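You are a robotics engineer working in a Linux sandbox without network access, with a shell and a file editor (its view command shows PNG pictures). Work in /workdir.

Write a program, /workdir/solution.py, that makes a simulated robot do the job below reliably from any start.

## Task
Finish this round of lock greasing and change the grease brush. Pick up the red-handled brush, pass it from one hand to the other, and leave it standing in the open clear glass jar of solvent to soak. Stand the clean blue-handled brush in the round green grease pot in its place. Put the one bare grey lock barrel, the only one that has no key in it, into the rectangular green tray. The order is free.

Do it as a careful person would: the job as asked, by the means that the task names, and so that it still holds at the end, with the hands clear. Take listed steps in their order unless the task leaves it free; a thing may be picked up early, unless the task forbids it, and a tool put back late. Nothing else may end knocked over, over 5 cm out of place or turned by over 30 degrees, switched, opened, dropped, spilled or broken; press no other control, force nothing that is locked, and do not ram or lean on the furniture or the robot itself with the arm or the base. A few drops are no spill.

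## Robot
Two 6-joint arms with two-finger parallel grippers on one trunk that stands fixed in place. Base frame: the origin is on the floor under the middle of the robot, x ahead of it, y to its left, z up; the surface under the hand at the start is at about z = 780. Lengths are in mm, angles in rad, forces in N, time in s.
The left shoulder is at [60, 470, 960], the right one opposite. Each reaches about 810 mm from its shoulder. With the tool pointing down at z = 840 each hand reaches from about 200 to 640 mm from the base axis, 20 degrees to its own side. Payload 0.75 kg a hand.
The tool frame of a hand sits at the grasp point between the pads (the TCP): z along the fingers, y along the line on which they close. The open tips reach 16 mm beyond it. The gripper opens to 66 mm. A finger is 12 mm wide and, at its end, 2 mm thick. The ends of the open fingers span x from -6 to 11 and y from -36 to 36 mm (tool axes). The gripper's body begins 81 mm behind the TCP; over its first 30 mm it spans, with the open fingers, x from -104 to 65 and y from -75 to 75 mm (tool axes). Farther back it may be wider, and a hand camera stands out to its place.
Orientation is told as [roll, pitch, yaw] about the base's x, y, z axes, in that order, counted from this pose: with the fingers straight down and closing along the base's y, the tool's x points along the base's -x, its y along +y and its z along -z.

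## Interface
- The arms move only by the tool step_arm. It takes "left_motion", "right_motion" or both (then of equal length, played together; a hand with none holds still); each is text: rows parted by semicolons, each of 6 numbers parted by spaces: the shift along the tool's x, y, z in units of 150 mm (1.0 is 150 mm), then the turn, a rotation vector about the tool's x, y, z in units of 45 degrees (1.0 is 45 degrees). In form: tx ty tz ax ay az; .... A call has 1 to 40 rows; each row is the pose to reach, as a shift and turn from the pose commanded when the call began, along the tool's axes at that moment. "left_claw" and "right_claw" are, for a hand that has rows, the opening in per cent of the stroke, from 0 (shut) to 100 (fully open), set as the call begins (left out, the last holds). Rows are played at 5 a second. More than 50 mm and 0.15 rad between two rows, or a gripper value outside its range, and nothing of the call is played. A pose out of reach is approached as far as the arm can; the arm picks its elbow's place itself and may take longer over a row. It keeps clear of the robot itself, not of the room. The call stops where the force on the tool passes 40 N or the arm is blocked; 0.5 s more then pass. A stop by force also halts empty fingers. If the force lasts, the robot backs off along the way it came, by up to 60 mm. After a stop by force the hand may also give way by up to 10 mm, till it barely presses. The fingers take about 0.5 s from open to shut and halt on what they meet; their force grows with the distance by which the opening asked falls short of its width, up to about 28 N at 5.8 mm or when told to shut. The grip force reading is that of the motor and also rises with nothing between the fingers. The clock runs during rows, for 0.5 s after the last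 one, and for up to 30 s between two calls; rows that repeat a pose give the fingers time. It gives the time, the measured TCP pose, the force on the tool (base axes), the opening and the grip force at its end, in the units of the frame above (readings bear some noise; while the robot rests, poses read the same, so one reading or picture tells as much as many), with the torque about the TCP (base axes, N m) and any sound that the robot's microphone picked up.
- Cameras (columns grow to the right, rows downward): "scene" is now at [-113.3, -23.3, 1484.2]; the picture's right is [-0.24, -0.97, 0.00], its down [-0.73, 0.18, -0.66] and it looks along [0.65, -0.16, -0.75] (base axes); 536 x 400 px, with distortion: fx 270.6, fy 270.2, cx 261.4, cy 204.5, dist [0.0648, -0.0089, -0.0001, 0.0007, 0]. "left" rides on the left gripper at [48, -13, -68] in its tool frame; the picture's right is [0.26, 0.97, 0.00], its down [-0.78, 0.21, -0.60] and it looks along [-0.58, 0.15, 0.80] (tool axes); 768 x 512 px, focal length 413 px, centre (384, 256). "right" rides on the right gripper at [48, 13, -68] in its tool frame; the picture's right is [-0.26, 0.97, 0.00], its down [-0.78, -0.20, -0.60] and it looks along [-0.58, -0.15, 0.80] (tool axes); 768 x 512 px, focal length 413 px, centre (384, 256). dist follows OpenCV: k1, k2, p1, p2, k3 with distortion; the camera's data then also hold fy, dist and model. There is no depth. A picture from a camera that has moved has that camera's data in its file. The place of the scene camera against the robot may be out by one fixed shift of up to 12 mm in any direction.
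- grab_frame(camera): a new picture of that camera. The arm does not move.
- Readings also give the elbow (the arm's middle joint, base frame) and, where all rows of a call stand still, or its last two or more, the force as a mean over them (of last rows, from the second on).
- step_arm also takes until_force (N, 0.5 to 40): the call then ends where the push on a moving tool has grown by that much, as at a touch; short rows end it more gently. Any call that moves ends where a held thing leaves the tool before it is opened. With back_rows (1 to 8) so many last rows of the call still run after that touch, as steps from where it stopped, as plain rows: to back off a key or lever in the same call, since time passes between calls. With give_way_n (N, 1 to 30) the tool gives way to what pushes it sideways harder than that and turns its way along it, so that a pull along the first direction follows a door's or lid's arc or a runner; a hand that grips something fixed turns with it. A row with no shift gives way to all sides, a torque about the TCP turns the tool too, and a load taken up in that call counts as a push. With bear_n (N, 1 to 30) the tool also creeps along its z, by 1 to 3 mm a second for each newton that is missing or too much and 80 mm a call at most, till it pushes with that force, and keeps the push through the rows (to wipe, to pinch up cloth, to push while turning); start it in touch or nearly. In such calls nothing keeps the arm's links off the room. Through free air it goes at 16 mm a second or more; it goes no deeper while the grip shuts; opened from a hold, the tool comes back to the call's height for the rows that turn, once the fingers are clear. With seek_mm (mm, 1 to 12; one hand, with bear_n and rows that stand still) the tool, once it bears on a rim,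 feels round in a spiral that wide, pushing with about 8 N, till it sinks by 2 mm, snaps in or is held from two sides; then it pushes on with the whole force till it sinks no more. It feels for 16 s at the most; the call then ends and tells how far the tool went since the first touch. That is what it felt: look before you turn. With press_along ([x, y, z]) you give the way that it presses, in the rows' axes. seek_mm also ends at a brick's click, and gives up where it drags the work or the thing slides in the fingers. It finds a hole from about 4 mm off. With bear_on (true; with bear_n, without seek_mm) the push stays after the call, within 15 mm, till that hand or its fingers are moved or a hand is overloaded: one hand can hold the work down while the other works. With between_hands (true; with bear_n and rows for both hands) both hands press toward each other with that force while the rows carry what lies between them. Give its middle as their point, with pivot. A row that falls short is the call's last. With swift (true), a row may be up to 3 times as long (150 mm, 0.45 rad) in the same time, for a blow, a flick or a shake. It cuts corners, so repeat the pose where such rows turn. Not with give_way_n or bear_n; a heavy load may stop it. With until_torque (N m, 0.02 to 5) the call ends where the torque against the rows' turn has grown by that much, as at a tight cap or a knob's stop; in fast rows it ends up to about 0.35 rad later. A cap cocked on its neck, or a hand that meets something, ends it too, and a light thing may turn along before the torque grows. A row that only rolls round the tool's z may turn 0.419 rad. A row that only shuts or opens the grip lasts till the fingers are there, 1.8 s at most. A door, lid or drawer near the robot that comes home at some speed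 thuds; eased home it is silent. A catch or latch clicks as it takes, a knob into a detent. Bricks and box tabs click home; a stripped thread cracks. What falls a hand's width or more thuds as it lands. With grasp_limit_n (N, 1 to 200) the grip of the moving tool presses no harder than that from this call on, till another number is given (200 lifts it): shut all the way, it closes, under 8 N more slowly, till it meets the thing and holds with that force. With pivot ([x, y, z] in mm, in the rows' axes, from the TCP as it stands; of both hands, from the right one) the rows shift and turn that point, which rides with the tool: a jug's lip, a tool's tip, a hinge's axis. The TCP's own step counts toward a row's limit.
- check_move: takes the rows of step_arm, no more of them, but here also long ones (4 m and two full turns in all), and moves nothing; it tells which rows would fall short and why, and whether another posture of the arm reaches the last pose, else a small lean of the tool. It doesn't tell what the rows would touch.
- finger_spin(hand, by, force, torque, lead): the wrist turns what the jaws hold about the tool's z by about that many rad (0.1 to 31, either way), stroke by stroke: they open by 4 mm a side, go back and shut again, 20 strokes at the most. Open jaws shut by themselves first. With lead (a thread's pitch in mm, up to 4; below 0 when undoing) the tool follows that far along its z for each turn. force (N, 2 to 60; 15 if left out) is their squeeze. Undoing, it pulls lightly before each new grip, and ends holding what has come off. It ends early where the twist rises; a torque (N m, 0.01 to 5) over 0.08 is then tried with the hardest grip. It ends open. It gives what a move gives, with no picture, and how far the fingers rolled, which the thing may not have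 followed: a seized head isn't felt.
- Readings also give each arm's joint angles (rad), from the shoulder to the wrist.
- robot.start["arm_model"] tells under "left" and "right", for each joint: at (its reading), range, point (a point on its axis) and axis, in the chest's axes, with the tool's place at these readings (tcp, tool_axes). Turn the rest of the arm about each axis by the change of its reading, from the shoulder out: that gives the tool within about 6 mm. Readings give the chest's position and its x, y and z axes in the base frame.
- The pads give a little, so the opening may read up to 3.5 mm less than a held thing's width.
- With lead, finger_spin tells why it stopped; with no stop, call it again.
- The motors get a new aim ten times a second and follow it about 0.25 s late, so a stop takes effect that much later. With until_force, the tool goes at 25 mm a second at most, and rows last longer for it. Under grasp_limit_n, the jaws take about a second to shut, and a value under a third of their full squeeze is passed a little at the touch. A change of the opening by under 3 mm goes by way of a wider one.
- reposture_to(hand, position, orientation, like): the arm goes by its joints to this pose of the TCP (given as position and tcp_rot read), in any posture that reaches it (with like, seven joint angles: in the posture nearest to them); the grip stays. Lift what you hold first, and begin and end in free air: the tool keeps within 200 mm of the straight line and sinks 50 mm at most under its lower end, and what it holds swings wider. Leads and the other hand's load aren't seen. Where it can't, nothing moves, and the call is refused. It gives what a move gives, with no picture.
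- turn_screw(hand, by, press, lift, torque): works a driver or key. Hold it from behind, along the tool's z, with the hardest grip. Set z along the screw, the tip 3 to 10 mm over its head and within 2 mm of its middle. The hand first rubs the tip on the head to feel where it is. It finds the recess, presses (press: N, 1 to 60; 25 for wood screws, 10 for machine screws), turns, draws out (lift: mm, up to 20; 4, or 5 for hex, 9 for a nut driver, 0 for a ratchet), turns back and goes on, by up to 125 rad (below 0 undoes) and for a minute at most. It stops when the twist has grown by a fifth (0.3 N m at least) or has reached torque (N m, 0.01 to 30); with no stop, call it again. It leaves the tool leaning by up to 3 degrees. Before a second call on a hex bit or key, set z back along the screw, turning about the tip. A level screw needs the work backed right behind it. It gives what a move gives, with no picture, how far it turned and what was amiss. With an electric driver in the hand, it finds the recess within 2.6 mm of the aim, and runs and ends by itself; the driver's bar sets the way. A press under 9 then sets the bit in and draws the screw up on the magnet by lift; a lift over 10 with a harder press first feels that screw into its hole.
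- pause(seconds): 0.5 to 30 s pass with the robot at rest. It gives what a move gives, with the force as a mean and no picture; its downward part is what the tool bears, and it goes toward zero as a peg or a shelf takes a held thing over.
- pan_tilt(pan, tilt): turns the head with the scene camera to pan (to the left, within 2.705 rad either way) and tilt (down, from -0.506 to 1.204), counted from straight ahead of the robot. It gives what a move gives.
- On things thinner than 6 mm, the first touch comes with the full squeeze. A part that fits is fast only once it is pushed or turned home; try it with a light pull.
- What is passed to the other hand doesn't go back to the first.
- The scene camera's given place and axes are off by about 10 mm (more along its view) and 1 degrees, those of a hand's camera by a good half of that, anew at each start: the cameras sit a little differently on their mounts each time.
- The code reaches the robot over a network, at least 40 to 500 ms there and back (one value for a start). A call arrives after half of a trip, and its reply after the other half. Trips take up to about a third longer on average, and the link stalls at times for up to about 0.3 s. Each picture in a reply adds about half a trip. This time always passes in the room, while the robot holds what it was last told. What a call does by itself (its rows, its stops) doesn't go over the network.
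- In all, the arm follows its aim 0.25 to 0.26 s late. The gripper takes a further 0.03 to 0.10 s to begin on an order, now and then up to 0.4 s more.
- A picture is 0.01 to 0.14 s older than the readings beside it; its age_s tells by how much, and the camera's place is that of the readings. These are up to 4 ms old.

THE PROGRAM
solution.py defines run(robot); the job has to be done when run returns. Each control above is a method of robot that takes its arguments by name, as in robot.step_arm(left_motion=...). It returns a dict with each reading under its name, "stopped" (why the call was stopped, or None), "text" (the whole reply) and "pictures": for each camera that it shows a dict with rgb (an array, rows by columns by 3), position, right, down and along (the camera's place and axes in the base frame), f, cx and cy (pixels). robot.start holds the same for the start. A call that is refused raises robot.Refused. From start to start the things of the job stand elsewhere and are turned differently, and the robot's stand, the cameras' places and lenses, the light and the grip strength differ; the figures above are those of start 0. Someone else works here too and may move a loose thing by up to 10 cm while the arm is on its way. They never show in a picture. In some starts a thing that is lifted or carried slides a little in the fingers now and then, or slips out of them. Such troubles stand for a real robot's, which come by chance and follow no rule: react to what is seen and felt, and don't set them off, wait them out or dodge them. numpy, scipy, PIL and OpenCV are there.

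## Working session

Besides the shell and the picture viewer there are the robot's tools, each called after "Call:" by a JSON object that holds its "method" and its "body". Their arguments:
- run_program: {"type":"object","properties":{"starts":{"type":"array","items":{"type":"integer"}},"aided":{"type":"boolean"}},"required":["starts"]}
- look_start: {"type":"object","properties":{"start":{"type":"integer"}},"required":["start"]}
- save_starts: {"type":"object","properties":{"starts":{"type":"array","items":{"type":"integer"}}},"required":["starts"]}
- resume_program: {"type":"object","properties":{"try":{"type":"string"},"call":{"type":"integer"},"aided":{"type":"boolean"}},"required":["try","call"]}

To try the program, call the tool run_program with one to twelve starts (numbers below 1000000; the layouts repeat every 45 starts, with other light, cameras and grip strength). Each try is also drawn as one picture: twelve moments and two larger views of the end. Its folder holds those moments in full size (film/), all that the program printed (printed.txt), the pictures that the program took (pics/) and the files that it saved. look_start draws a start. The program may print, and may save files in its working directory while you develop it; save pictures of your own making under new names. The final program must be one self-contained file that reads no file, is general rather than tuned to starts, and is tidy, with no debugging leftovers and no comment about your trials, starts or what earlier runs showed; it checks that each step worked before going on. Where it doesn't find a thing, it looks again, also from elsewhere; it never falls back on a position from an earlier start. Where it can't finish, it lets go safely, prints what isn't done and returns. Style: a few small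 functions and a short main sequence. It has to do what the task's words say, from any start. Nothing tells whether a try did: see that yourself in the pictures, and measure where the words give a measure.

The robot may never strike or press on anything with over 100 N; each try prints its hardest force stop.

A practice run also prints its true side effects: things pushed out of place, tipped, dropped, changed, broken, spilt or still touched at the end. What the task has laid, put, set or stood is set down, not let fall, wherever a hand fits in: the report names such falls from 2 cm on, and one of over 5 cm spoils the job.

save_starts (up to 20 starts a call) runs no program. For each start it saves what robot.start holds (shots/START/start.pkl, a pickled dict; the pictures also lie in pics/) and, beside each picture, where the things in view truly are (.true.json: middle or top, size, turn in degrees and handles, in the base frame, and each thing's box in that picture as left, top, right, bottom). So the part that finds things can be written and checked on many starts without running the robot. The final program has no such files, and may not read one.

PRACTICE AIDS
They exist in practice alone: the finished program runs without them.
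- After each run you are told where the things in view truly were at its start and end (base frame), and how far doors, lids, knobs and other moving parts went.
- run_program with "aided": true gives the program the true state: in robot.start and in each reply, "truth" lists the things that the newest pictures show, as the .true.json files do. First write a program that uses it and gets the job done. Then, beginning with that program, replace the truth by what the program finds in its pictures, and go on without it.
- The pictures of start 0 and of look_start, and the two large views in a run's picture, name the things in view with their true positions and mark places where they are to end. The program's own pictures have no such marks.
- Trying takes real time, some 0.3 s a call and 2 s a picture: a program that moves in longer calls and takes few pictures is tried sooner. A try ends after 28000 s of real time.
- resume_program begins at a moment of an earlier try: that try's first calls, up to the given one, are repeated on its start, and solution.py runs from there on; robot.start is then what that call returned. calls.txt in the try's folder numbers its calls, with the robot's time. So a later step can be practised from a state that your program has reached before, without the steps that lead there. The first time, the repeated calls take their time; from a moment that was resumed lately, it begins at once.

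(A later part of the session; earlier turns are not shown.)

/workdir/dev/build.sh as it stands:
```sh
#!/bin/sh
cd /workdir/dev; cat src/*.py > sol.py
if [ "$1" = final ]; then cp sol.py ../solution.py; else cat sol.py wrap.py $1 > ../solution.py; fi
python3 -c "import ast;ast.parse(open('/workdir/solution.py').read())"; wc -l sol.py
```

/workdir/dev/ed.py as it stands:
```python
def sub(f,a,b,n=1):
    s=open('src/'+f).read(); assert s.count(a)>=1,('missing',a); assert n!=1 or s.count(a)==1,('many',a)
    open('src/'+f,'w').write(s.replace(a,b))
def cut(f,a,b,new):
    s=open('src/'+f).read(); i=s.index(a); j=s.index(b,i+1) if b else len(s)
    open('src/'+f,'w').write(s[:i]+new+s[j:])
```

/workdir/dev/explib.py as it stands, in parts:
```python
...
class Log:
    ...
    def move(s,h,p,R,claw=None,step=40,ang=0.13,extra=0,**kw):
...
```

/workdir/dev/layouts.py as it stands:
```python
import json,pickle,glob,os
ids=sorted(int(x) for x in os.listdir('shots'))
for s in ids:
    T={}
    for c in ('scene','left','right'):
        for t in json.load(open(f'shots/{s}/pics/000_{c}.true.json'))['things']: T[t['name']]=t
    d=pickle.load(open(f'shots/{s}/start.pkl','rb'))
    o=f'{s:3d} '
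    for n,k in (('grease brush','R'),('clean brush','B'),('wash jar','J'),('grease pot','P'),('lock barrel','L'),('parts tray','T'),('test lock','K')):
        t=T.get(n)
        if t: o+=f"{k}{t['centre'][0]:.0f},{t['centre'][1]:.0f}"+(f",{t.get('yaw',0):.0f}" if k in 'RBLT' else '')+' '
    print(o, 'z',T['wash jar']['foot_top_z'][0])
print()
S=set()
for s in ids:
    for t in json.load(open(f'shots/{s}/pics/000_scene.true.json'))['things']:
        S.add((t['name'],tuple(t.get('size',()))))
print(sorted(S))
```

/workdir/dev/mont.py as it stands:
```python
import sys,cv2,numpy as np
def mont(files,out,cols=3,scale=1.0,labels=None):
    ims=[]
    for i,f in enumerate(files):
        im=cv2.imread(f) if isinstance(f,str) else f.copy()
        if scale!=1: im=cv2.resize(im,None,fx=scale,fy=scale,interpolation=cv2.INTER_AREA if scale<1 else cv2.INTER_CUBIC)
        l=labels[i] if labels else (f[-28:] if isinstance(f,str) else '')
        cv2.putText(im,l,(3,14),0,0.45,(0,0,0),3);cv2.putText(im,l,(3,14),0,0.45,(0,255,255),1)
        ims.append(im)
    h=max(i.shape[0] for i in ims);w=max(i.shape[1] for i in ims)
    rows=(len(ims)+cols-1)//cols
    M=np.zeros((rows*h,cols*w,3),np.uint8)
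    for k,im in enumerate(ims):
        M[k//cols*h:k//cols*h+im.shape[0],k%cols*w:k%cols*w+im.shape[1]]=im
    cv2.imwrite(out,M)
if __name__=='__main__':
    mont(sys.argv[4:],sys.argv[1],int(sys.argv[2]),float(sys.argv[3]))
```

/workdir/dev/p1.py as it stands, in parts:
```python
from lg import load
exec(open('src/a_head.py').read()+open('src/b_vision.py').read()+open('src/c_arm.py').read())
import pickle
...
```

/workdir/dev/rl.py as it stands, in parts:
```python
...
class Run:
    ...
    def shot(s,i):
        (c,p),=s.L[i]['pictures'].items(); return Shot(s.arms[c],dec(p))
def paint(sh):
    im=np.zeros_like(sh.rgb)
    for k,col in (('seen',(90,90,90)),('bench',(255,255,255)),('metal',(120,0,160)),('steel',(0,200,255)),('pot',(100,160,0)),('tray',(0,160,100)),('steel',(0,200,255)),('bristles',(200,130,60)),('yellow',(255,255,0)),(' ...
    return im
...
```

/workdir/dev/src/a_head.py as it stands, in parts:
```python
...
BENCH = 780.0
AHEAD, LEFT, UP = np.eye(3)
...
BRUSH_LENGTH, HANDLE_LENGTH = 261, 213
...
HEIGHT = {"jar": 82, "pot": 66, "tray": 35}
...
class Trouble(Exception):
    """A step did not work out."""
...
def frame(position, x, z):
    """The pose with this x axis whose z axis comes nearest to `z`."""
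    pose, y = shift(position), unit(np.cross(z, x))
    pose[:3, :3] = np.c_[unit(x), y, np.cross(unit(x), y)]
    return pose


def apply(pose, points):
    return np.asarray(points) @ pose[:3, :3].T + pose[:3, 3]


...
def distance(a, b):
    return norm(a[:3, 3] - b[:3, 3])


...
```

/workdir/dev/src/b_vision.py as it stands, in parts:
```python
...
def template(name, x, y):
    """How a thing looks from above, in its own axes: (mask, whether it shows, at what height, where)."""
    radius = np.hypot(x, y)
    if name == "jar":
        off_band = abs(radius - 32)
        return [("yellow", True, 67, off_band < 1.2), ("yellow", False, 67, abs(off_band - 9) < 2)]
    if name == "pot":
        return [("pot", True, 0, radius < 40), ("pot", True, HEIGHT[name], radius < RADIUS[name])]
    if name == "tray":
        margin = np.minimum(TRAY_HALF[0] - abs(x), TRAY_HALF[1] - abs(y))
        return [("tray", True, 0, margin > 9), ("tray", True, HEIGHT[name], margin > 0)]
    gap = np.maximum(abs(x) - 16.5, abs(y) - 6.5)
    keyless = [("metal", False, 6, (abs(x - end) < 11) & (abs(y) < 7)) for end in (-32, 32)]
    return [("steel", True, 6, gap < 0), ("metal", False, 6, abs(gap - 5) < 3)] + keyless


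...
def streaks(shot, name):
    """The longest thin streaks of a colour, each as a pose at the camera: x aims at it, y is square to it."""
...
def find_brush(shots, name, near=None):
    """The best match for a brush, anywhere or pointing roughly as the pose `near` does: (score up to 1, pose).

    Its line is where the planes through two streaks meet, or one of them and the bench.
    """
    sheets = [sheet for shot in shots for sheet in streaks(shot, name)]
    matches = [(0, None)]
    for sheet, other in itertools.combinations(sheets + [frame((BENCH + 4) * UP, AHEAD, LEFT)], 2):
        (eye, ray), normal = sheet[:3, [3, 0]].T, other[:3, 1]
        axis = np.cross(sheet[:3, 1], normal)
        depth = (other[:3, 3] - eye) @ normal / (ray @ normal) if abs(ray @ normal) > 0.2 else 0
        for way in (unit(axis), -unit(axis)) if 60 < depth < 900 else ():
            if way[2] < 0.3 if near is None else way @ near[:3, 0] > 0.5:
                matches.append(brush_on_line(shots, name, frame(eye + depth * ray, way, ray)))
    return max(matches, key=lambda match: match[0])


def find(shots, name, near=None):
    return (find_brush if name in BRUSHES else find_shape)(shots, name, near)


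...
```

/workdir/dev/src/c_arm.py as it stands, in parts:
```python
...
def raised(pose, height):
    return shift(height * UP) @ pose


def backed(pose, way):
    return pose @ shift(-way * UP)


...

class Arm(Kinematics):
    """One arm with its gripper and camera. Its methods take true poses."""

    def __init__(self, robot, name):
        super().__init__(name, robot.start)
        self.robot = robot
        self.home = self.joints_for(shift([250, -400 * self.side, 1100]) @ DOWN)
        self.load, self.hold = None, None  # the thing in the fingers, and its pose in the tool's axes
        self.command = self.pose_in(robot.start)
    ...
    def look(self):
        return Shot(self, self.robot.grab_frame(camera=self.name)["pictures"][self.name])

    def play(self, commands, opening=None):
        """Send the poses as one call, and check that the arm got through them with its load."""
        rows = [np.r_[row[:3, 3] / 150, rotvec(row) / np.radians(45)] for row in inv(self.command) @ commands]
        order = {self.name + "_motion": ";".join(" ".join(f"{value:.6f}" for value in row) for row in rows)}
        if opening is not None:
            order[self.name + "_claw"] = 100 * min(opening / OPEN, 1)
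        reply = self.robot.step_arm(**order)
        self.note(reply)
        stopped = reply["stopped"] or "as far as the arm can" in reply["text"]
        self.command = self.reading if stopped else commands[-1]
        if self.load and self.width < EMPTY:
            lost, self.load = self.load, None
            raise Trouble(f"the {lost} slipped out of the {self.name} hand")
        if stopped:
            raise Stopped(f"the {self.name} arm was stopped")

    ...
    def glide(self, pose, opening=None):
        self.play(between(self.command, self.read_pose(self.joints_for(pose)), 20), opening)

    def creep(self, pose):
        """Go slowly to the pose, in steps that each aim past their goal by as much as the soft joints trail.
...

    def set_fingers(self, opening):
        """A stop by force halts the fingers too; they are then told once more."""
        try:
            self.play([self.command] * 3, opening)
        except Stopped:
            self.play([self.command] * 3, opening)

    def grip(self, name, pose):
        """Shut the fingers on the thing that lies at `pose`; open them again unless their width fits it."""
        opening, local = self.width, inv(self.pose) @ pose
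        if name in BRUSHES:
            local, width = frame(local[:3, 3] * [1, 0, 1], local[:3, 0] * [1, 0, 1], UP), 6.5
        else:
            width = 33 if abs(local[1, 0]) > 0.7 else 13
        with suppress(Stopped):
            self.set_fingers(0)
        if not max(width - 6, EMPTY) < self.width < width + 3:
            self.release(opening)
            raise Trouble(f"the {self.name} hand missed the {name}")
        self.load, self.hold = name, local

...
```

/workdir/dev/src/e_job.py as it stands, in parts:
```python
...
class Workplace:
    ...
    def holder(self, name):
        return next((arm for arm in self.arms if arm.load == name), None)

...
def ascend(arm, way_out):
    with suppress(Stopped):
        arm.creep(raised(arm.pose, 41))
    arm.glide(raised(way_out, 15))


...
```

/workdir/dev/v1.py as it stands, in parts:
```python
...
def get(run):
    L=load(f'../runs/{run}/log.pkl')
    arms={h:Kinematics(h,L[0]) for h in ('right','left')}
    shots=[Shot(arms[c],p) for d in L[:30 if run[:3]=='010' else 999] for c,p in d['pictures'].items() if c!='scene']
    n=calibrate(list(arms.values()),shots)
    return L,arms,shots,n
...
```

```bash
cd /workdir/dev; cat src/e_job.py; cat wrap.py; cat s.sh; cat v3.py; cat ed.py
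```

```text
# ---------------------------------------------------------------- the workplace

class Workplace:
    """Both arms, and what the pictures have told about the bench."""

    def __init__(self, robot):
        self.arms = [Arm(robot, "left"), Arm(robot, "right")]
        self.places, self.free_spots = {}, []
        self.clutter = map_points(np.ones(MAP_SIZE[::-1] // 30), BENCH + 130, 30)  # until it is seen
        self.surveys, self.calibrated, self.is_known = 0, False, False
        self.passed_to, self.pick_ups = {}, Counter()

    def other(self, arm):
        return self.arms[arm is self.arms[0]]

    def holder(self, name):
        return next((arm for arm in self.arms if arm.load == name), None)

    def where(self, name):
        arm = self.holder(name)
        if not arm and name not in self.places:
            raise Trouble(f"the {name} is not to be seen")
        return arm.pose @ arm.hold if arm else self.places[name]

    def obstacles(self, arm, but=None):
        other = self.other(arm)
        things = [outline(name, self.where(name)) for name in self.places if name not in (but, arm.load)]
        body = [box_points(pose, boxes, 5) for pose, boxes in other.parts(other.joints, other.width)[:3]]
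        return np.vstack([self.clutter] + things + body)

    def choose(self, arm, options, but=None):
        """The cheapest option, counting strain, tight room and long ways; its cost is inf if there is none."""
        cloud, best = self.obstacles(arm, but), (np.inf, None, None, None)
        for cost, near, at, opening in sorted(options, key=lambda option: option[0]):
            slack = arm.slack(near, at) if cost < best[0] else 0
            if slack <= 0:
                continue
            q = arm.joints_for(near)
            cost += 2 / (slack + 0.03) + 3 * abs(q - arm.joints).max()
            if cost < best[0]:
                room = min(arm.clearance(arm.joints_for(at), cloud, opening, working=True), arm.clearance(q, cloud), 30)
                cost += 150 / room - 5 if room > 1 else np.inf
            if cost < best[0]:
                best = cost, near, at, opening
        return best

    def travel(self, arm, goal):
        """Move by the joints, over the top of whatever is in the way."""
        cloud, start = self.obstacles(arm), arm.read_joints(arm.command)
        enough = min(30, arm.clearance(start, cloud), arm.clearance(goal, cloud)) - 3
        best_room, best_path = -np.inf, None
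        for via, lift in itertools.product(([], [arm.home]), (0, 0.12, 0.25, 0.45)):
            stops = [start] + [q - [0, lift, 0, 0, 0, 0] for q in [start, *via, goal]] + [goal]
            path = [q for a, b in zip(stops, stops[1:])
                    for q in np.linspace(a, b, 1 + int(np.ceil(norm((b - a) * [14, 14, 14, 9, 9, 9]))))[1:]] or [goal]
            room = min(arm.clearance(q, cloud) for q in path)
            if room > best_room:
                best_room, best_path = room, path
            if room >= enough:
                break
        if best_room < min(enough, 8):
            raise Trouble(f"the {arm.name} arm has no clear way")
        arm.follow(best_path)

    def go(self, arm, options, but=None):
        """Travel to the best option's first pose; give back that pose, its second one and its opening."""
        cost, *option = self.choose(arm, options, but)
        if np.isinf(cost):
            raise Trouble(f"the {arm.name} hand has no reach or room for its next step")
        self.travel(arm, arm.joints_for(option[0]))
        return option

    def close_in(self, arm, options, drift, but=None):
        """As go, but look again on arrival, and follow until things stay where they were seen."""
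        self.go(arm, options(), but)
        for _ in range(4):
            steady = drift() < 12
            option = self.go(arm, options(), but)
            if steady:
                return option
        raise Trouble("things keep moving")

    def park(self, *arms):
        for arm in arms or self.arms:
            self.travel(arm, arm.home)

    def survey(self):
        """Look over the whole bench with both hands, each time from a little elsewhere."""
        aside = apply(turn("z", 2.4 * self.surveys), 30 * AHEAD) * (self.surveys > 0)
        self.surveys, shots = self.surveys + 1, []
        self.park()
        for arm in self.arms:
            for view in SURVEY:
                if np.isfinite(self.choose(arm, survey_views(arm, view, aside))[0]):
                    self.go(arm, survey_views(arm, view, aside))
                    shots.append(arm.look())
            self.park(arm)
        self.calibrated = self.calibrated or calibrate(self.arms, shots) > 200
        found = {name: find(shots, name) for name in THINGS}
        self.places = {name: pose for name, (score, pose) in found.items() if score > 0.55 or self.holder(name)}
        self.free_spots, self.clutter = find_free_spots(shots), find_clutter(shots)
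        for name in set(HEIGHT) & set(self.places):
            local = abs(apply(inv(self.places[name]), self.clutter)[:, :2])
            self.clutter = self.clutter[np.any(local > RADIUS.get(name, TRAY_HALF) + 15, axis=1)]
        self.is_known = True

    def watch(self, arm, target, best_way):
        self.go(arm, viewpoints(arm, target, best_way))
        return arm.look()

    def refind(self, name, shots):
        """Find a thing again in new shots; tell how far it is from where it was thought to be."""
        old, arm = self.where(name), self.holder(name)
        if arm:
            arm.hold = inv(arm.pose) @ find_held_brush(shots, name, old, apply(arm.pose, PINCH))
        else:
            score, pose = find(shots, name, old)
            if score < 0.35 or distance(pose, old) > (150 if score > 0.55 else 20):
                raise Trouble(f"the {name} is not seen where it was")
            self.places[name] = pose
        return distance(self.where(name), old)


# ---------------------------------------------------------------- the job

def grasps(work, name, from_tip):
    return brush_grasps(work.where(name), from_tip) if name in BRUSHES else barrel_grasps(work.where(name))


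def descend(arm, pose, depths, opening=None):
    arm.glide(raised(pose, 40), opening)
    arm.glide(raised(pose, 18))
    arm.press_down(pose, depths)


def ascend(arm, way_out):
    with suppress(Stopped):
        arm.creep(raised(arm.pose, 41))
    arm.glide(raised(way_out, 15))


def pick_up_cost(work, arm, name, from_tip=None):
    """What it takes this hand to pick the thing up; each earlier try of its own counts against it."""
    return work.choose(arm, grasps(work, name, from_tip), but=name)[0] + 25 * work.pick_ups[arm, name]


def pick_up(work, arm, name, from_tip=None):
    work.pick_ups[arm, name] += 1
    near, at, opening = work.close_in(arm, lambda: grasps(work, name, from_tip),
                                      lambda: work.refind(name, [arm.look()]), but=name)
    try:
        descend(arm, at, (-5, 3, 9), opening)
        arm.grip(name, work.where(name))
    finally:
        ascend(arm, near)


def set_down(work, arm, option):
    near, at, opening = option
    try:
        descend(arm, at, (-6, 3, 8) if apply(at, PINCH)[2] < BENCH + 13 else (-6, 0))
        work.places[arm.load] = work.where(arm.load)
        arm.release(opening)
    finally:
        ascend(arm, near)


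def lay_on_bench(work, arm):
    """Lay the load on a free spot that the other hand reaches too."""
    shoulders = np.array([each.shoulder[:2] for each in work.arms])
    spots = [(norm(shoulders - spot[:2], axis=1).max() / 4 + abs(spot[0] - 420) / 5, spot) for spot in work.free_spots]
    spots.sort(key=lambda spot: spot[0])
    set_down(work, arm, work.go(arm, set_downs(arm, spots[:40], [0])))


def hand_over(work, giver):
    """Pass the brush to the other hand; the first lets go only once the second has it."""
    taker, name = work.other(giver), giver.load
    work.park(taker)
    work.go(giver, offerings(giver, taker))
    near, at, _ = work.close_in(taker, lambda: takings(giver.pose, giver.hold),
                                lambda: work.refind(name, [taker.look()]), but=name)
    try:
        taker.glide(backed(at, 40))
        taker.creep(backed(at, 15))
        taker.creep(at)
        taker.grip(name, work.where(name))
    except Trouble:
        taker.glide(near)
        raise
    giver.release(OPEN)
    work.passed_to[name] = taker
    giver.glide(backed(giver.pose, 90))
    work.park(giver)
    return taker


def stand_in(work, arm, vessel):
    """Stand the held brush in the vessel while the other hand's camera watches."""
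    name, watcher = arm.load, work.other(arm)

    def drift(shot=None):
        shot = shot or work.watch(watcher, (work.where(vessel) + 2 * arm.pose)[:3, 3] / 3, arm.pose[:3, 1])
        return max(work.refind(vessel, [shot]), work.refind(name, [shot]))

    near, at, _ = work.close_in(arm, lambda: standings(arm, vessel, work.where(vessel)), drift)
    goal = inv(work.where(vessel)) @ at @ arm.hold
    try:
        arm.glide(raised(near, -30))
        arm.creep(raised(near, -58))
        arm.creep(raised(at, 20))
        if drift(watcher.look()) > 20:
            raise Trouble(f"the {name} is not where it should be in the {vessel}")
        at = work.where(vessel) @ goal @ inv(arm.hold)
        arm.press_down(at, (-8, 0))
        work.places[name] = work.where(name)
        arm.release(OPEN)
    finally:
        arm.creep(near if arm.load else backed(arm.pose, 40))
    arm.glide(backed(at, 90))
    shots = [watcher.look(), arm.look()]
    work.park(watcher)
    work.refind(name, shots + [work.watch(arm, work.where(vessel)[:3, 3] + 100 * UP, UP)])


def put_in_tray(work, arm):
    """Set the held barrel down in the tray while the other hand's camera watches."""
    def look():
        return [work.watch(work.other(arm), work.where("tray")[:3, 3], UP)]

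    option = work.close_in(arm, lambda: tray_options(work, arm), lambda: work.refind("tray", look()))
    set_down(work, arm, option)
    work.park()
    shots = [work.watch(arm, work.where("barrel")[:3, 3], UP)]
    work.refind("tray", shots)
    work.refind("barrel", shots)


def tray_options(work, arm):
    return set_downs(arm, tray_spots(work.where("tray")), (0, 5, 10, 15, 25))


def move_barrel(work, name, vessel):
    """Take the barrel to the tray, by way of the bench's middle if no one hand reaches both."""
    def span(arm, thing):
        return norm(work.where(thing)[:2, 3] - arm.shoulder[:2])

    def suits_tray(arm):
        return span(arm, vessel) < max(700, span(work.other(arm), vessel) + 10)

    arm = work.holder(name)
    if not arm:
        arm = min(work.arms, key=lambda each: pick_up_cost(work, each, name) - 45 * suits_tray(each))
        pick_up(work, arm, name)
    if suits_tray(arm):
        put_in_tray(work, arm)
    else:
        lay_on_bench(work, arm)


def move_brush(work, name, vessel):
    """Take a brush to its vessel. The red one changes hands on the way, the blue one only if it has to."""
    def must_pass(arm):
        too_far = norm(work.where(vessel)[:2, 3] - arm.shoulder[:2]) > 740
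        return name not in work.passed_to and (name == "red brush" or too_far)

    def from_tip(arm):
        return 110 if must_pass(arm) else 155

    def effort(arm):
        last = work.other(arm) if must_pass(arm) else arm
        stretch = max(norm(work.where(vessel)[:2, 3] - last.shoulder[:2]) - 680, 0)
        detour = 30 * must_pass(arm) + 1000 * (work.passed_to.get(name, arm) is not arm)
        return pick_up_cost(work, arm, name, from_tip(arm)) + stretch + detour

    arm = work.holder(name)
    if not arm:
        arm = min(work.arms, key=effort)
        pick_up(work, arm, name, from_tip(arm))
    stand_in(work, hand_over(work, arm) if must_pass(arm) else arm, vessel)


def is_inside(work, name, vessel):
    """Whether the thing was last seen resting in the vessel."""
    if work.holder(name) or not {name, vessel} <= set(work.places):
        return False
    point, axis = (inv(work.places[vessel]) @ work.places[name])[:3, [3, 0]].T
    if vessel == "tray":
        return np.all(abs(point[:2]) < TRAY_HALF - 5)
    at_rim = point + axis * (HEIGHT[vessel] - point[2]) / min(axis[2], -0.01)
    return axis[2] < -0.5 and point[2] < 35 and norm(at_rim[:2]) < RADIUS[vessel] + 5


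def achieve(work, move, name, vessel):
    """Move a thing into its vessel; after any trouble, look over the bench anew and go on."""
    for _ in range(7):
        try:
            if not work.is_known:
                work.survey()
            for arm in work.arms:
                if arm.load not in (None, name):
                    lay_on_bench(work, arm)
            if not is_inside(work, name, vessel):
                move(work, name, vessel)
                work.park()
            if is_inside(work, name, vessel):
                return
        except Trouble as trouble:
            print(f"Looking again: {trouble}.")
            work.is_known = False
    let_go(work)


def let_go(work):
    """Lay down whatever is still held, and clear the hands away."""
    for arm in work.arms:
        try:
            if arm.load:
                lay_on_bench(work, arm)
            work.park(arm)
        except Trouble as trouble:
            print(f"Could not clear the {arm.name} hand: {trouble}.")


def run(robot):
    work = Workplace(robot)
    steps = [(move_barrel, "barrel", "tray"), (move_brush, "red brush", "jar"), (move_brush, "blue brush", "pot")]
    for move, name, vessel in steps:
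        achieve(work, move, name, vessel)
    for _, name, vessel in steps:
        if not is_inside(work, name, vessel):
            print(f"Not done: the {name} is not in the {vessel}.")


# ======================= development logging only
import pickle, time, traceback, builtins
_TN={'red brush':'grease brush','blue brush':'clean brush','jar':'wash jar','pot':'grease pot','tray':'parts tray','barrel':'lock barrel'}
_out=None;_LOG=[];_TR={};_W=[]
np.set_printoptions(precision=1,suppress=True,linewidth=220)
def _p(*a):
    global _out
    if _out is None: _out=open('out.txt','w')
    _out.write(' '.join(str(x) for x in a)+'\n'); _out.flush()
_N=[]
class _Stop(Exception): pass
def print(*a):
    builtins.print(*a); _p('!!',*a); _N.append(1)
    if len(_N)>=_MAXT: raise _Stop
_MAXT=4
def _tp(n):
    t=_TR.get(_TN[n]); return t and (t['centre'],t['yaw'],t['tilt'],t['foot_top_z'])
def _d(P): return None if P is None else f'{P[:3,3]} x{P[:3,0]*10} z{P[:3,2]*10}'
class _Robot:
    def __init__(s,robot): s.r=robot; s.start=robot.start; s.Refused=robot.Refused; s.rec('start',{},robot.start)
    def rec(s,name,kw,r):
        d={k:v for k,v in r.items() if k!='pictures'}
        d['pictures']={c:{k:(v if k!='rgb' else cv2.imencode('.jpg',v[...,::-1],[1,97,cv2.IMWRITE_JPEG_SAMPLING_FACTOR,cv2.IMWRITE_JPEG_SAMPLING_FACTOR_444])[1]) for k,v in p.items()} for c,p in r.get('pictures',{}).items()}
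        d['call']=name; d['kw']=kw
        if _W: d['arms']={a.name:(a.error.copy(),a.load,a.hold,a.joints) for a in _W[0].arms}; d['places']=dict(_W[0].places)
        _LOG.append(d)
        for t in r.get('truth') or []:
            if t['name']!='parts tray' or abs(t['centre'][0]%50-15)>0.5 or t['centre'][1]<300: _TR[t['name']]=t
    def __getattr__(s,name):
        def f(**kw):
            r=getattr(s.r,name)(**kw); s.rec(name,kw,r)
            if name=='grab_frame': _p(len(_LOG)-1,'PIC',kw['camera'])
            return r
        return f
def _hook(owner,name,after=None,before=None):
    g=globals(); f=getattr(owner,name) if owner else g[name]
    def w(*a,**k):
        if before: before(*a,**k)
        r=None;t=time.process_time()
        try: r=f(*a,**k); return r
        finally:
            _hook.dt=time.process_time()-t
            if after: after(r,*a,**k)
    setattr(owner,name,w) if owner else g.__setitem__(name,w)
def _play(r,a,commands,opening=None,**k):
    d=_LOG[-1];h=a.name
    if 'time_s' not in d: return
    low=min(apply(a.pose,[x,y*a.width/2,16])[2] for x in (-3,8.5) for y in (-1,1))-BENCH
    ex=[l for l in d['text'].split('\n') if not l.startswith(('time_s','left_','right_','chest','head','left joints','right joints','stopped in'))]
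    _p(len(_LOG)-1,h[0],f"t{d['time_s']} n{len(commands)}",'' if opening is None else f'o{opening:.0f}',a.pose[:3,3],f'low{low:.1f} lag',a.reading[:3,3]-a.command[:3,3],f'{np.degrees(norm(rotvec(inv(a.command)@a.reading))):.1f}','F',np.array(d[h+'_ft_force']).round(),'w',a.width,'TOUCH' if r else (d['stopped'] or ''),k or '',ex or '',_tp(a.load) if a.load else '')
_hook(Arm,'play',_play)
def _found(r,shots,name,*a,**k):
    if r: _p('  find',name,len(shots),round(r[0],2),None if r[1] is None else (apply(r[1],[-130.5*(name in BRUSHES),0,0]),round(np.degrees(np.arctan2(r[1][1,0],r[1][0,0]))),round(np.degrees(np.arcsin(-r[1][2,0])))),'true',_tp(name),f'{_hook.dt:.1f}s')
_hook(None,'find_brush',_found);_hook(None,'find_shape',_found)
_hook(None,'calibrate',lambda r,arms,shots:_p('  calibrate',r,*[(np.degrees(a.error[:6]),a.error[6:12],np.degrees(a.error[12:])) for a in arms]))
_hook(Workplace,'__init__',lambda r,w,robot:_W.append(w))
_hook(Workplace,'choose',lambda r,w,a,o,*_,**k:getattr(o,'__name__','')=='survey_views' or r and _p('  choose',a.name,getattr(o,'__name__',''),round(r[0],1),_d(r[2]),r[3],f'{_hook.dt:.1f}s'))
_hook(Workplace,'refind',lambda r,w,n,s:w.holder(n) and _p('  hold',_d(w.holder(n).hold)))
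for _n in ('pick_up','hand_over','stand_in','put_in_tray','lay_on_bench'):
    _hook(None,_n,before=lambda w,a,*r,_n=_n:_p('==',_n,a.name,*r))
_run=run
def run(robot):
    try: _run(_Robot(robot))
    except _Stop: pass
    except Exception: _p(traceback.format_exc()); raise
    finally:
        pickle.dump(_LOG,open('log.pkl','wb'))
        if _W: pickle.dump((_W[0].clutter,_W[0].free_spots),open('clutter.pkl','wb'))
cd /workdir/dev; python3 s.py $* | grep -v "^ *$" | cut -c1-170 | awk '/^#/{printf "\n"} {printf "%s;", $0}' | sed 's/pick_up/PU/g;s/hand_over/HO/g;s/stand_in/SI/g;s/put_in_tray/PT/g;s/ brush//g;s/right/R/g;s/left/L/g;s/[a-z]*\/[0-9]*=0//g;s/\(c-\?[0-9]*\)\.[0-9]/\1/g'; echo
grep -l "heard" $(for a in $*; do ls /workdir/runs/$a*/out.txt; done)
from rl import *
def barrel_map(shots):
    step=2;y, x = np.mgrid[-45:46, -45:46] * step
    maps = [np.array(share(shots, mask, BENCH + height, step)) for mask, _, height, _ in template('barrel', x, y)]
    out=[]
    for yaw in np.radians(np.arange(0, 180, 5)):
        layers = template('barrel', x * np.cos(yaw) + y * np.sin(yaw), y * np.cos(yaw) - x * np.sin(yaw))
        out.append([agreement(votes if shows else 1 - votes, sure, area) for (votes, sure), (_, shows, _, area) in zip(maps, layers)])
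    return np.array(out)
for f in sorted(sum((glob.glob(f'/workdir/runs/{a}*') for a in sys.argv[1:]),[])):
    R=Run(f.split('/')[-1]); n0=next(i for i,d in enumerate(R.L) if d.get('places'))
    shots=[R.shot(i) for i in R.pics if i<n0]
    A=barrel_map(shots); P=A.prod(1); S=P.max(0); o=f.split('/')[-1]
    for k in range(3):
        _,s,_,(u,v)=cv2.minMaxLoc(S); o+=f' | {s:.2f} {MAP_CORNER+2*np.array([u,v])} {(A[P[:,v,u].argmax(),:,v,u]*100).astype(int) if k<2 else ""}'; cv2.circle(S,(u,v),25,0,-1)
    print(o,flush=True)
def sub(f,a,b,n=1):
    s=open('src/'+f).read(); assert s.count(a)>=1,('missing',a); assert n!=1 or s.count(a)==1,('many',a)
    open('src/'+f,'w').write(s.replace(a,b))
def cut(f,a,b,new):
    s=open('src/'+f).read(); i=s.index(a); j=s.index(b,i+1) if b else len(s)
    open('src/'+f,'w').write(s[:i]+new+s[j:])
```

```bash
cd /workdir/runs; ls | tail -20; grep -n -B3 -A4 -i "force\|block" 018_start15*/out.txt | cut -c1-260 | head -40; echo; grep -n -B3 -A3 -i "force\|block" 018_start12*/out.txt | cut -c1-260 | head -30
```

```text
016_start3
016_start38
016_start5
016_start7
017_start11
017_start13
017_start16
017_start3
017_start4
017_start6
017_start7
017_start9
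018_start10
018_start11
018_start12
018_start14
018_start15
018_start17
018_start18
018_start19
114-88 l t186.2 n1  [646.1 100.3 804.2] low5.2 lag [ 3.3 -3.3  6.7] 1.4 F [ 24. -15.   3.] w 12.3    ([649.0, 100.0, 795.0], 149.0, 70, [781.0, 810.0])
115-89 l t188.1 n3 o18 [647.4 101.  805.4] low5.3 lag [ 4.6 -2.6  7.9] 1.7 F [11. -6. -0.] w 18.1    ([651.0, 99.0, 790.0], 106.0, 88, [783.0, 798.0])
116-90 l t189.6 n4  [643.7 102.4 813.6] low13.5 lag [ -3.9   2.1 -27.2] 2.1 F [ 33. -21.  -6.] w 18.2    
117:91 l t191.6 n5  [646.3 100.9 835.2] low35.1 lag [0. 0. 0.] 0.0 F [-27.  19.  -1.] w 18.2 stopped in row 5 (left hand): the force on the tool passed its limit at 40 N (the readings are from after the stop); the commanded pose is now the measured one  ['stop
118-92 l t193.1 n4  [610.5 140.  873.6] low73.5 lag [ -2.6  -2.8 -19.4] 1.1 F [ 26. -17.  -2.] w 18.2   ['stops so far: 1, the hardest at 40 N'] 
119-93 l t198.6 n24 o66 [ 285.   380.8 1095.6] low297.3 lag [ 1.5  0.2 -4.3] 1.2 F [12. -6.  7.] w 66.1   ['stops so far: 1, the hardest at 40 N'] 
120-94 l t199.9 n3 o66 [ 248.4  396.2 1097.2] low299.6 lag [-0.2 -0.2 -3.8] 1.2 F [11. -5.  8.] w 66.1   ['stops so far: 1, the hardest at 40 N'] 
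121-95 r t205.4 n24 o66 [ 264.3 -388.9 1104.5] low307.4 lag [0.4 1.8 1.2] 0.7 F [9. 5. 7.] w 66.1   ['stops so far: 1, the hardest at 40 N'] 

51-38 l t95.3 n2  [564.8 -29.6 818. ] low20.2 lag [ 1.  -2.2  7.3] 0.4 F [ 4. -4.  5.] w 35.9    
52-39 l t96.7 n3  [561.6 -27.7 802.8] low5.2 lag [-0.7 -2.   6.1] 0.5 F [-1. -0.  4.] w 35.9    
53-40 l t97.7 n2  [561.9 -26.7 798.2] low0.5 lag [-2.4 -1.3  6.7] 0.3 F [-25.  21.   8.] w 36.2    
54:41 l t99.1 n3  [566.  -29.4 798.3] low0.6 lag [0. 0. 0.] 0.0 F [-3.  2. -2.] w 36.2 stopped in row 3 (left hand): the force on the tool passed its limit at 40 N (the readings are from after the stop); the commanded pose is now the measured one  ['stops so f
55-42 l t100.6 n3 o0 [565.8 -29.6 798.4] low2.8 lag [-0.2 -0.2  0.1] 0.0 F [-9.  8.  0.] w 12.4   ['stops so far: 1, the hardest at 40 N'] 
56-43 l t102.0 n4  [567.5 -29.9 818.8] low23.2 lag [ -2.2   2.9 -20. ] 1.4 F [ 28. -26.  -6.] w 12.4   ['stops so far: 1, the hardest at 40 N'] ([569.0, -36.0, 807.0], 165.0, 87, [799.0, 816.0])
57-44 l t103.2 n3  [566.1 -29.3 828.9] low33.3 lag [ -2.9   3.9 -26.1] 2.1 F [ 0.  1. -9.] w 12.4   ['stops so far: 1, the hardest at 40 N'] ([567.0, -35.0, 817.0], 168.0, 87, [809.0, 826.0])
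```

```bash
cd /workdir; python3 dev/layouts.py | head -50; cat dev/rl.py
```

```text
  0 R341,-83,117 B432,-348,88 J495,148 P550,-228 L566,-136,112 T579,-3,161 K610,246  z 780.0
  1 R350,-156,75 B453,-244,90 J578,232 P562,-192 L566,-36,112 T632,96,177  z 780.0
  2 R411,-212,-88 B302,-123,-77 J388,147 P544,-272 L566,-86,112 T556,125,122  z 780.0
  3 R273,-101,-91 B436,-198,90 J435,165 P521,-344 L566,-136,112 T592,0,12 K610,246  z 780.0
  4 R349,-178,66 B474,-85,-99 J423,171 P529,-290 L566,-86,112 T601,97,-132  z 780.0
  5 R371,-48,108 B418,131,-2 J488,270 P512,20 L616,114,112 T673,285,140 K660,496  z 780.0
  6 R343,-161,-94 B478,-253,-94 J472,179 P575,-396 L616,-185,112 T649,-79,98  z 780.0
  7 R292,-76,76 B408,-159,88 J470,312 P545,-209 L566,-36,112 T652,89,99 K610,346  z 780.0
  8 R380,-209,90 B322,-246,87 J573,126 P466,-225 L566,-136,112 T607,-32,-158  z 780.0
  9 R318,-249,-95 B437,-163,99 J639,88 P551,-347 L566,-186,112 T610,-73,22 K610,196  z 780.0
 10 R310,-213,88 B412,-237,91 J428,89 P517,-339 L566,-136,112 T602,-25,177 K610,246  z 780.0
 11 R299,-250,93 B427,-182,-66 J560,92 P572,-362 L566,-186,112 T643,-59,75 K610,196  z 780.0
 12 R331,-92,92 B456,-98,-95 J419,229 P556,-150 L566,-36,112 T652,140,-77  z 780.0
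 13 R292,-158,103 B443,32,-72 J492,262 P546,-242 L566,-36,112 T652,68,-94  z 780.0
 14 R363,-188,-104 B440,-109,90 J414,260 P526,-206 L566,-36,112 T645,87,6 K610,346  z 780.0
 15 R321,-119,90 B415,-187,91 J454,98 P527,-297 L566,-136,112 T631,71,-88 K610,246  z 780.0
 16 R293,-185,-86 B457,-92,-94 J561,148 P570,-352 L566,-136,112 T620,-19,43 K610,246  z 780.0
 17 R304,-193,-86 B424,-256,77 J527,135 P548,-227 L566,-136,112 T578,-53,1 K610,246  z 780.0
 18 R272,-209,-91 B336,-128,-80 J504,138 P572,-315 L566,-136,112 T662,-126,70 K610,246  z 780.0
 19 R335,-68,-83 B457,-209,95 J422,42 P550,-320 L566,-136,112 T638,-31,10 K610,246  z 780.0
 20 R387,-285,93 B441,-111,-88 J442,244 P572,-267 L566,-136,112 T581,-33,7 K610,246  z 780.0
 21 R381,-77,100 B440,-109,90 J440,316 P538,-251 L566,-36,112 T625,59,174 K610,346  z 780.0
 22 R296,-77,-74 B428,-170,82 J505,222 P515,-274 L566,-136,112 T582,10,-52 K610,246  z 780.0
 23 R353,-134,118 B471,-162,97 J648,92 P518,-362 L566,-186,112 T639,-77,19 K610,196  z 780.0
 24 R334,-154,123 B491,-13,-106 J414,303 P533,-228 L566,-36,112 T622,90,-85 K610,346  z 780.0
 25 R315,-233,77 B425,-259,79 J391,176 P563,-235 L566,-136,112 T608,-2,93 K610,246  z 780.0
 26 R312,-60,-96 B428,-162,-84 J441,166 P520,-209 L566,-36,112 T642,116,99 K610,346  z 780.0
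 27 R315,-266,70 B425,-172,81 J403,29 P512,-429 L566,-186,112 T607,72,22 K610,196  z 780.0
 28 R365,-211,-93 B404,-62,-87 J458,188 P506,-279 L566,-86,112 T627,120,93  z 780.0
 29 R345,-203,122 B450,-139,-84 J457,104 P557,-326 L566,-136,112 T616,-21,87 K610,246  z 780.0
 30 R375,-69,47 B457,-303,64 J560,273 P595,-295 L616,-86,112 T642,76,115 K660,296  z 780.0
 31 R354,-268,-63 B458,-95,-93 J496,180 P538,-267 L566,-136,112 T665,-127,177 K610,246  z 780.0
 32 R356,-162,89 B410,-179,-89 J500,163 P559,-259 L566,-136,112 T660,-100,79 K610,246  z 780.0
 33 R296,-137,97 B456,-128,-96 J460,76 P501,-328 L566,-136,112 T638,65,29 K610,246  z 780.0
 34 R340,-57,-79 B422,-120,-91 J463,256 P510,-273 L566,-136,112 T591,20,-59 K610,246  z 780.0
 35 R422,-180,-76 B333,-177,82 J383,168 P575,-259 L566,-86,112 T621,34,-150  z 780.0
 36 R389,-106,-97 B480,-141,-87 J385,159 P552,-241 L566,-136,112 T612,-26,100  z 780.0
 37 R342,-105,-114 B439,-146,85 J403,199 P560,-150 L566,-36,112 T644,153,-82  z 780.0
 38 R378,52,81 B432,119,-86 J556,334 P545,-58 L566,64,112 T658,153,-85  z 780.0
 39 R368,-140,103 B434,-126,-89 J585,108 P527,-284 L566,-136,112 T551,-26,19 K610,246  z 780.0
 40 R429,-3,180 B490,-159,90 J459,270 P596,-171 L616,-86,112 T625,104,-55 K660,296  z 780.0
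 41 R369,-19,-66 B474,-214,87 J501,165 P611,-264 L616,-136,112 T609,-15,-35  z 780.0
 42 R349,-242,-65 B441,-226,-93 J579,78 P542,-287 L566,-186,112 T563,-75,-91 K610,196  z 780.0
 43 R380,-75,-101 B429,-238,-174 J504,189 P619,-241 L616,-135,112 T600,-14,-159  z 780.0
 44 R294,-138,91 B337,-182,92 J416,175 P479,-246 L566,-136,112 T555,91,-76 K610,246  z 780.0
 45 R341,-83,117 B432,-348,88 J495,148 P550,-228 L566,-136,112 T579,-3,161 K610,246  z 780.0
 46 R350,-156,75 B453,-244,90 J578,232 P562,-192 L566,-36,112 T632,96,177  z 780.0
 47 R411,-213,-88 B302,-123,-77 J388,147 P544,-272 L566,-86,112 T556,125,122  z 780.0
 48 R273,-102,-91 B436,-198,90 J435,165 P521,-344 L566,-136,112 T592,0,12 K610,246  z 780.0
 49 R349,-178,66 B474,-85,-99 J423,171 P529,-290 L566,-86,112 T601,97,-132 K610,296  z 780.0
"""replay helpers for logs written by wrap.py"""
import sys,pickle,time
from mont import mont
import glob
exec(''.join(open(f).read() for f in sorted(glob.glob('/workdir/dev/src/*.py'))))
np.set_printoptions(precision=1,suppress=True,linewidth=200)
def dec(p):
    p=dict(p)
    if p['rgb'].ndim<3: p['rgb']=cv2.imdecode(p['rgb'],1)[...,::-1].copy()
    return p
class Run:
    def __init__(s,name):
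        s.L=pickle.load(open(glob.glob(f'/workdir/runs/{name}/log.pkl')[-1],'rb'))
        s.start=dict(s.L[0]); s.start['pictures']={c:dec(p) for c,p in s.L[0]['pictures'].items()}
        s.arms={h:Arm(s,h) for h in ('left','right')}
        s.at(len(s.L)-1)
        s.pics=[i for i,d in enumerate(s.L) if d['call']=='grab_frame']
    def at(s,i):
        for h,a in s.arms.items():
            _,a.load,a.hold,a.joints=s.L[i]['arms'][h]; a.error=s.L[-1]['arms'][h][0]
        return s.L[i]['places']
    def shot(s,i):
        (c,p),=s.L[i]['pictures'].items(); return Shot(s.arms[c],dec(p))
def paint(sh):
    im=np.zeros_like(sh.rgb)
    for k,col in (('seen',(90,90,90)),('bench',(255,255,255)),('metal',(120,0,160)),('steel',(0,200,255)),('pot',(100,160,0)),('tray',(0,160,100)),('steel',(0,200,255)),('bristles',(200,130,60)),('yellow',(255,255,0)),('red brush',(255,0,0)),('blue brush',(0,0,255))): im[sh.masks[k]]=col
    return im
if __name__=='__main__':
    ims=[];lab=[];masks='m' in sys.argv[1];scale=float(sys.argv[2]);cols=int(sys.argv[1].strip('m'))
    for a in sys.argv[3:]:
        if '_' in a: R=Run(a);nm=a;continue
        sh=R.shot(int(a));ims.append(sh.rgb[...,::-1]);lab.append(f'{nm} {a} {sh.arm.name}')
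        if masks: ims.append(paint(sh)[...,::-1]);lab.append('')
    mont(ims,'/workdir/pics/m1.png',cols,scale,lab)
```

```bash
cd /workdir/dev; cp -r src /workdir/dev/src_018_backup; cat > /tmp/e.py <<'EOF'
from ed import *
sub('b_vision.py','''    return [("steel", True, 6, gap < 0), ("metal", False, 6, abs(gap - 5) < 3)] + keyless''',
'''    return [("steel", True, 6, gap < 0)] + 2 * [("metal", False, 6, abs(gap - 5) < 3)] + keyless''')
sub('b_vision.py','''    Its line is where the planes through two streaks meet, or one of them and the bench.
    """
    sheets = [sheet for shot in shots for sheet in streaks(shot, name)]
    matches = [(0, None)]
    for sheet, other in itertools.combinations(sheets + [frame((BENCH + 4) * UP, AHEAD, LEFT)], 2):
''','''    Its line is where the planes through two streaks meet, or one of them and the plane on which it lies.
    """
    sheets = [sheet for shot in shots for sheet in streaks(shot, name)]
    if near is not None and apply(near, -BRUSH_LENGTH / 2 * AHEAD)[2] > BENCH + 14:
        sheets.append(frame(near[:3, 3], near[:3, 0], np.cross(UP, near[:3, 0])))
    else:
        sheets.append(frame((BENCH + 4) * UP, AHEAD, LEFT))
    matches = [(0, None)]
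    for sheet, other in itertools.combinations(sheets, 2):
''')
sub('c_arm.py','''        reply = self.robot.step_arm(**order)
''','''        try:
            reply = self.robot.step_arm(**order)
        except self.robot.Refused as refusal:
            raise Trouble(f"the {self.name} arm's move was refused ({refusal})") from None
''')
sub('c_arm.py','''class Arm(Kinematics):''','''def persist(move):
    """Give a harmless move a second try, since joint friction alone can stop a stretched arm."""
    try:
        move()
    except Stopped:
        move()


class Arm(Kinematics):''')
cut('c_arm.py','    def set_fingers','    def grip(','''    def withdraw(self, just_clear, well_clear):
        persist(lambda: self.creep(just_clear))
        persist(lambda: self.glide(well_clear))

    def set_fingers(self, opening):
        persist(lambda: self.play([self.command] * 3, opening))

''')
cut('e_job.py','def ascend(','def pick_up_cost','''def ascend(arm, way_out):
    arm.withdraw(raised(arm.pose, 41), raised(way_out, 15))


''')
sub('e_job.py','''    giver.glide(backed(giver.pose, 90))
''','''    giver.withdraw(backed(giver.pose, 13), backed(giver.pose, 90))
''')
sub('e_job.py','''    finally:
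        arm.creep(near if arm.load else backed(arm.pose, 40))
    arm.glide(backed(at, 90))
''','''    finally:
        arm.withdraw(*((near, near) if arm.load else (backed(arm.pose, 40), backed(arm.pose, 90))))
''')
sub('e_job.py','''    def watch(self, arm''','''    def glance(self):
        """Check from the parked hands whether someone has moved a vessel."""
        shots = [arm.look() for arm in self.arms]
        for name in set(HEIGHT) & set(self.places):
            score, pose = find(shots, name, self.places[name])
            if score > 0.6 and distance(pose, self.places[name]) > 20:
                self.places[name] = pose

    def watch(self, arm''')
sub('e_job.py','''    arm = work.holder(name)
    if not arm:
        arm = min(work.arms, key=effort)''','''    arm = work.holder(name)
    if not arm:
        work.glance()
        arm = min(work.arms, key=effort)''')
sub('e_job.py','''    arm = work.holder(name)
    if not arm:
        arm = min(work.arms, key=lambda''','''    arm = work.holder(name)
    if not arm:
        work.glance()
        arm = min(work.arms, key=lambda''')
EOF
PYTHONPATH=. python3 /tmp/e.py; ./build.sh; timeout 500 python3 v3.py 017 018
```

```text
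1044 sol.py
017_start11 | 0.66 [ 562 -188] [84 94 94 90 95] | 0.37 [734 126] [59 79 79 99 98] | 0.35 [544 544] 
017_start13 | 0.82 [574 -38] [92 95 95 97 99] | 0.47 [ 670 -486] [73 85 85 88 99] | 0.42 [748 276] 
017_start16 | 0.80 [ 572 -132] [91 95 95 96 99] | 0.50 [ 664 -484] [87 77 77 97 97] | 0.40 [ 600 -484] 
017_start3 | 0.80 [ 566 -142] [94 95 95 94 99] | 0.54 [ 660 -496] [90 78 78 98 98] | 0.42 [ 710 -306] 
017_start4 | 0.78 [564 -90] [86 96 96 96 99] | 0.41 [ 662 -488] [70 77 77 97 99] | 0.41 [738 226] 
017_start6 | 0.74 [ 618 -194] [89 93 93 94 99] | 0.40 [792 120] [63 79 79 99 99] | 0.36 [ 718 -328] 
017_start7 | 0.79 [576 -40] [91 94 94 96 99] | 0.41 [754 274] [68 77 77 99 99] | 0.41 [ 720 -202] 
017_start9 | 0.78 [ 562 -190] [91 94 94 95 99] | 0.40 [560 572] [71 76 76 97 97] | 0.37 [554 416] 
018_start10 | 0.78 [ 570 -132] [89 95 95 95 99] | 0.48 [280 186] [63 91 91 91 98] | 0.39 [684 500] 
018_start11 | 0.68 [ 562 -188] [86 93 93 92 95] | 0.41 [544 552] [60 85 85 97 95] | 0.36 [734 126] 
018_start12 | 0.79 [570 -36] [92 94 94 96 99] | 0.54 [ 668 -480] [72 93 93 92 91] | 0.51 [ 664 -386] 
018_start14 | 0.77 [564 -34] [86 95 95 96 99] | 0.63 [ 662 -420] [72 95 95 97 97] | 0.42 [ 548 -486] 
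018_start15 | 0.79 [ 568 -138] [90 95 95 95 99] | 0.44 [ 668 -534] [79 77 77 97 94] | 0.37 [740 178] 
018_start17 | 0.67 [ 564 -138] [79 93 93 96 99] | 0.48 [ 660 -490] [72 83 83 98 98] | 0.39 [736 178] 
018_start18 | 0.82 [ 564 -138] [93 95 95 96 99] | 0.47 [ 658 -492] [83 76 76 97 98] | 0.41 [544 472] 
018_start19 | 0.77 [ 572 -134] [89 94 94 96 98] | 0.53 [ 670 -484] [91 77 77 97 98] | 0.39 [742 184] 
```

```bash
cd /workdir/dev; cat > v4.py <<'EOF'
from rl import *
ims=[];lab=[]
for a in sys.argv[1:]:
    n,x,y=a.split(','); x=int(x);y=int(y)
    R=Run(n); n0=next(i for i,d in enumerate(R.L) if d.get('places'))
    k=0
    for i in R.pics:
        if i>=n0: break
        sh=R.shot(i); p=apply(inv(sh.camera),[x,y,786])@sh.lens.T; u,v=(p[:2]/p[2]).astype(int)
        if p[2]>0 and 10<u<758 and 10<v<502 and k<4:
            k+=1
            for im in (sh.rgb,paint(sh)):
                im=np.pad(im,((50,50),(50,50),(0,0)))[v:v+100,u:u+100]; ims.append(cv2.resize(im[...,::-1],None,fx=1.8,fy=1.8,interpolation=cv2.INTER_CUBIC)); lab.append(f'{n[4:]} {i}')
    while k<4: k+=1; ims+= [np.zeros((180,180,3),np.uint8)]*2; lab+=['','']
mont(ims,'/workdir/pics/m1.png',8,1,lab)
EOF
python3 v4.py 018_start14,662,-420 018_start12,668,-480 018_start10,280,186 018_start17,564,-138 017_start11,562,-188; grep -h "find barrel 1 " ../runs/01[78]*/out.txt | cut -c1-110
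```

```text
  find barrel 1 0.78 (array([ 560., -182.,  786.]), 110, 0) true ([566.0, -186.0, 786.0], 112.0, 88, [779.0, 7
  find barrel 1 0.85 (array([654., -54., 786.]), 175, 0) true ([652.0, -57.0, 790.0], 87.0, 88, [780.0, 801.0]
  find barrel 1 0.87 (array([574., -38., 786.]), 120, 0) true ([566.0, -36.0, 786.0], 112.0, 88, [779.0, 794.0
  find barrel 1 0.96 (array([366.,  -4., 786.]), 100, 0) true ([359.0, 1.0, 786.0], 13.0, 88, [776.0, 797.0]) 
  find barrel 1 0.9 (array([676.,  98., 786.]), 20, 0) true ([663.0, 103.0, 790.0], -73.0, 88, [780.0, 801.0])
  find barrel 1 0.91 (array([ 572., -130.,  786.]), 115, 0) true ([566.0, -136.0, 786.0], 112.0, 88, [779.0, 7
  find barrel 1 0.94 (array([616., -26., 786.]), 135, 0) true ([606.0, -33.0, 790.0], -147.0, 88, [780.0, 801.
  find barrel 1 0.86 (array([ 564., -140.,  786.]), 115, 0) true ([566.0, -136.0, 786.0], 112.0, 88, [779.0, 7
  find barrel 1 0.91 (array([614.,  -6., 786.]), 175, 0) true ([605.0, -3.0, 790.0], 175.0, 88, [783.0, 798.0]
  find barrel 1 0.89 (array([564., -90., 786.]), 115, 0) true ([566.0, -86.0, 786.0], 112.0, 88, [779.0, 794.0
  find barrel 1 0.89 (array([370.,  -2., 786.]), 145, 0) true ([371.0, 3.0, 786.0], 145.0, 88, [779.0, 794.0])
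  find barrel 1 0.85 (array([602.,  92., 786.]), 145, 0) true ([597.0, 100.0, 790.0], 145.0, 88, [783.0, 798.0
  find barrel 1 0.94 (array([ 616., -192.,  786.]), 115, 0) true ([616.0, -185.0, 786.0], 112.0, 88, [779.0, 7
  find barrel 1 0.97 (array([674., -96., 786.]), 135, 0) true ([668.0, -93.0, 790.0], 126.0, 88, [783.0, 798.0
  find barrel 1 0.87 (array([576., -38., 786.]), 120, 0) true ([566.0, -36.0, 786.0], 112.0, 88, [779.0, 794.0
  find barrel 1 0.91 (array([370., -26., 786.]), 95, 0) true ([361.0, -22.0, 786.0], 10.0, 88, [776.0, 797.0])
  find barrel 1 0.86 (array([664., 108., 786.]), 110, 0) true ([647.0, 118.0, 790.0], 18.0, 88, [780.0, 801.0]
  find barrel 1 0.84 (array([ 560., -186.,  786.]), 115, 0) true ([566.0, -186.0, 786.0], 112.0, 88, [779.0, 7
  find barrel 1 0.89 (array([ 570., -210.,  786.]), 115, 0) true ([575.0, -206.0, 786.0], 114.0, 88, [779.0, 7
  find barrel 1 0.96 (array([612., -70., 786.]), 135, 0) true ([612.0, -69.0, 790.0], 43.0, 88, [780.0, 801.0]
  find barrel 1 0.89 (array([ 568., -128.,  786.]), 115, 0) true ([566.0, -136.0, 786.0], 112.0, 88, [779.0, 7
  find barrel 1 0.92 (array([606., -22., 786.]), 175, 0) true ([597.0, -30.0, 790.0], 175.0, 88, [783.0, 798.0
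  find barrel 1 0.77 (array([ 560., -182.,  786.]), 110, 0) true ([566.0, -186.0, 786.0], 112.0, 88, [779.0, 7
  find barrel 1 0.9 (array([652., -54., 786.]), 175, 0) true ([650.0, -57.0, 790.0], 87.0, 88, [780.0, 801.0])
  find barrel 1 0.9 (array([568., -34., 786.]), 115, 0) true ([566.0, -36.0, 786.0], 112.0, 88, [779.0, 794.0]
  find barrel 1 0.94 (array([672., 176., 786.]), 115, 0) true ([665.0, 179.0, 790.0], 113.0, 88, [783.0, 798.0
  find barrel 1 0.9 (array([564., -34., 786.]), 115, 0) true ([566.0, -36.0, 786.0], 112.0, 88, [779.0, 794.0]
  find barrel 1 0.92 (array([640.,  96., 786.]), 110, 0) true ([640.0, 95.0, 790.0], 108.0, 88, [783.0, 798.0]
  find barrel 1 0.94 (array([ 568., -136.,  786.]), 110, 0) true ([566.0, -136.0, 786.0], 112.0, 88, [779.0, 7
  find barrel 1 0.91 (array([368.,  -2., 786.]), 100, 0) true ([367.0, 1.0, 786.0], 102.0, 88, [779.0, 794.0])
  find barrel 1 0.93 (array([658.,  92., 786.]), 110, 0) true ([651.0, 99.0, 790.0], 106.0, 88, [783.0, 798.0]
  find barrel 1 0.93 (array([ 564., -138.,  786.]), 110, 0) true ([566.0, -136.0, 786.0], 112.0, 88, [779.0, 7
  find barrel 1 0.92 (array([566., -58., 786.]), 175, 0) true ([565.0, -61.0, 790.0], 176.0, 88, [783.0, 798.0
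  find barrel 1 0.95 (array([ 564., -138.,  786.]), 115, 0) true ([566.0, -136.0, 786.0], 112.0, 88, [779.0, 7
  find barrel 1 0.79 (array([ 662., -138.,  786.]), 70, 0) true ([660.0, -140.0, 790.0], 75.0, 88, [783.0, 798
  find barrel 1 0.96 (array([ 572., -132.,  786.]), 115, 0) true ([566.0, -136.0, 786.0], 112.0, 88, [779.0, 7
  find barrel 1 0.88 (array([654., -38., 786.]), 80, 0) true ([645.0, -47.0, 790.0], 86.0, 88, [783.0, 798.0])
```

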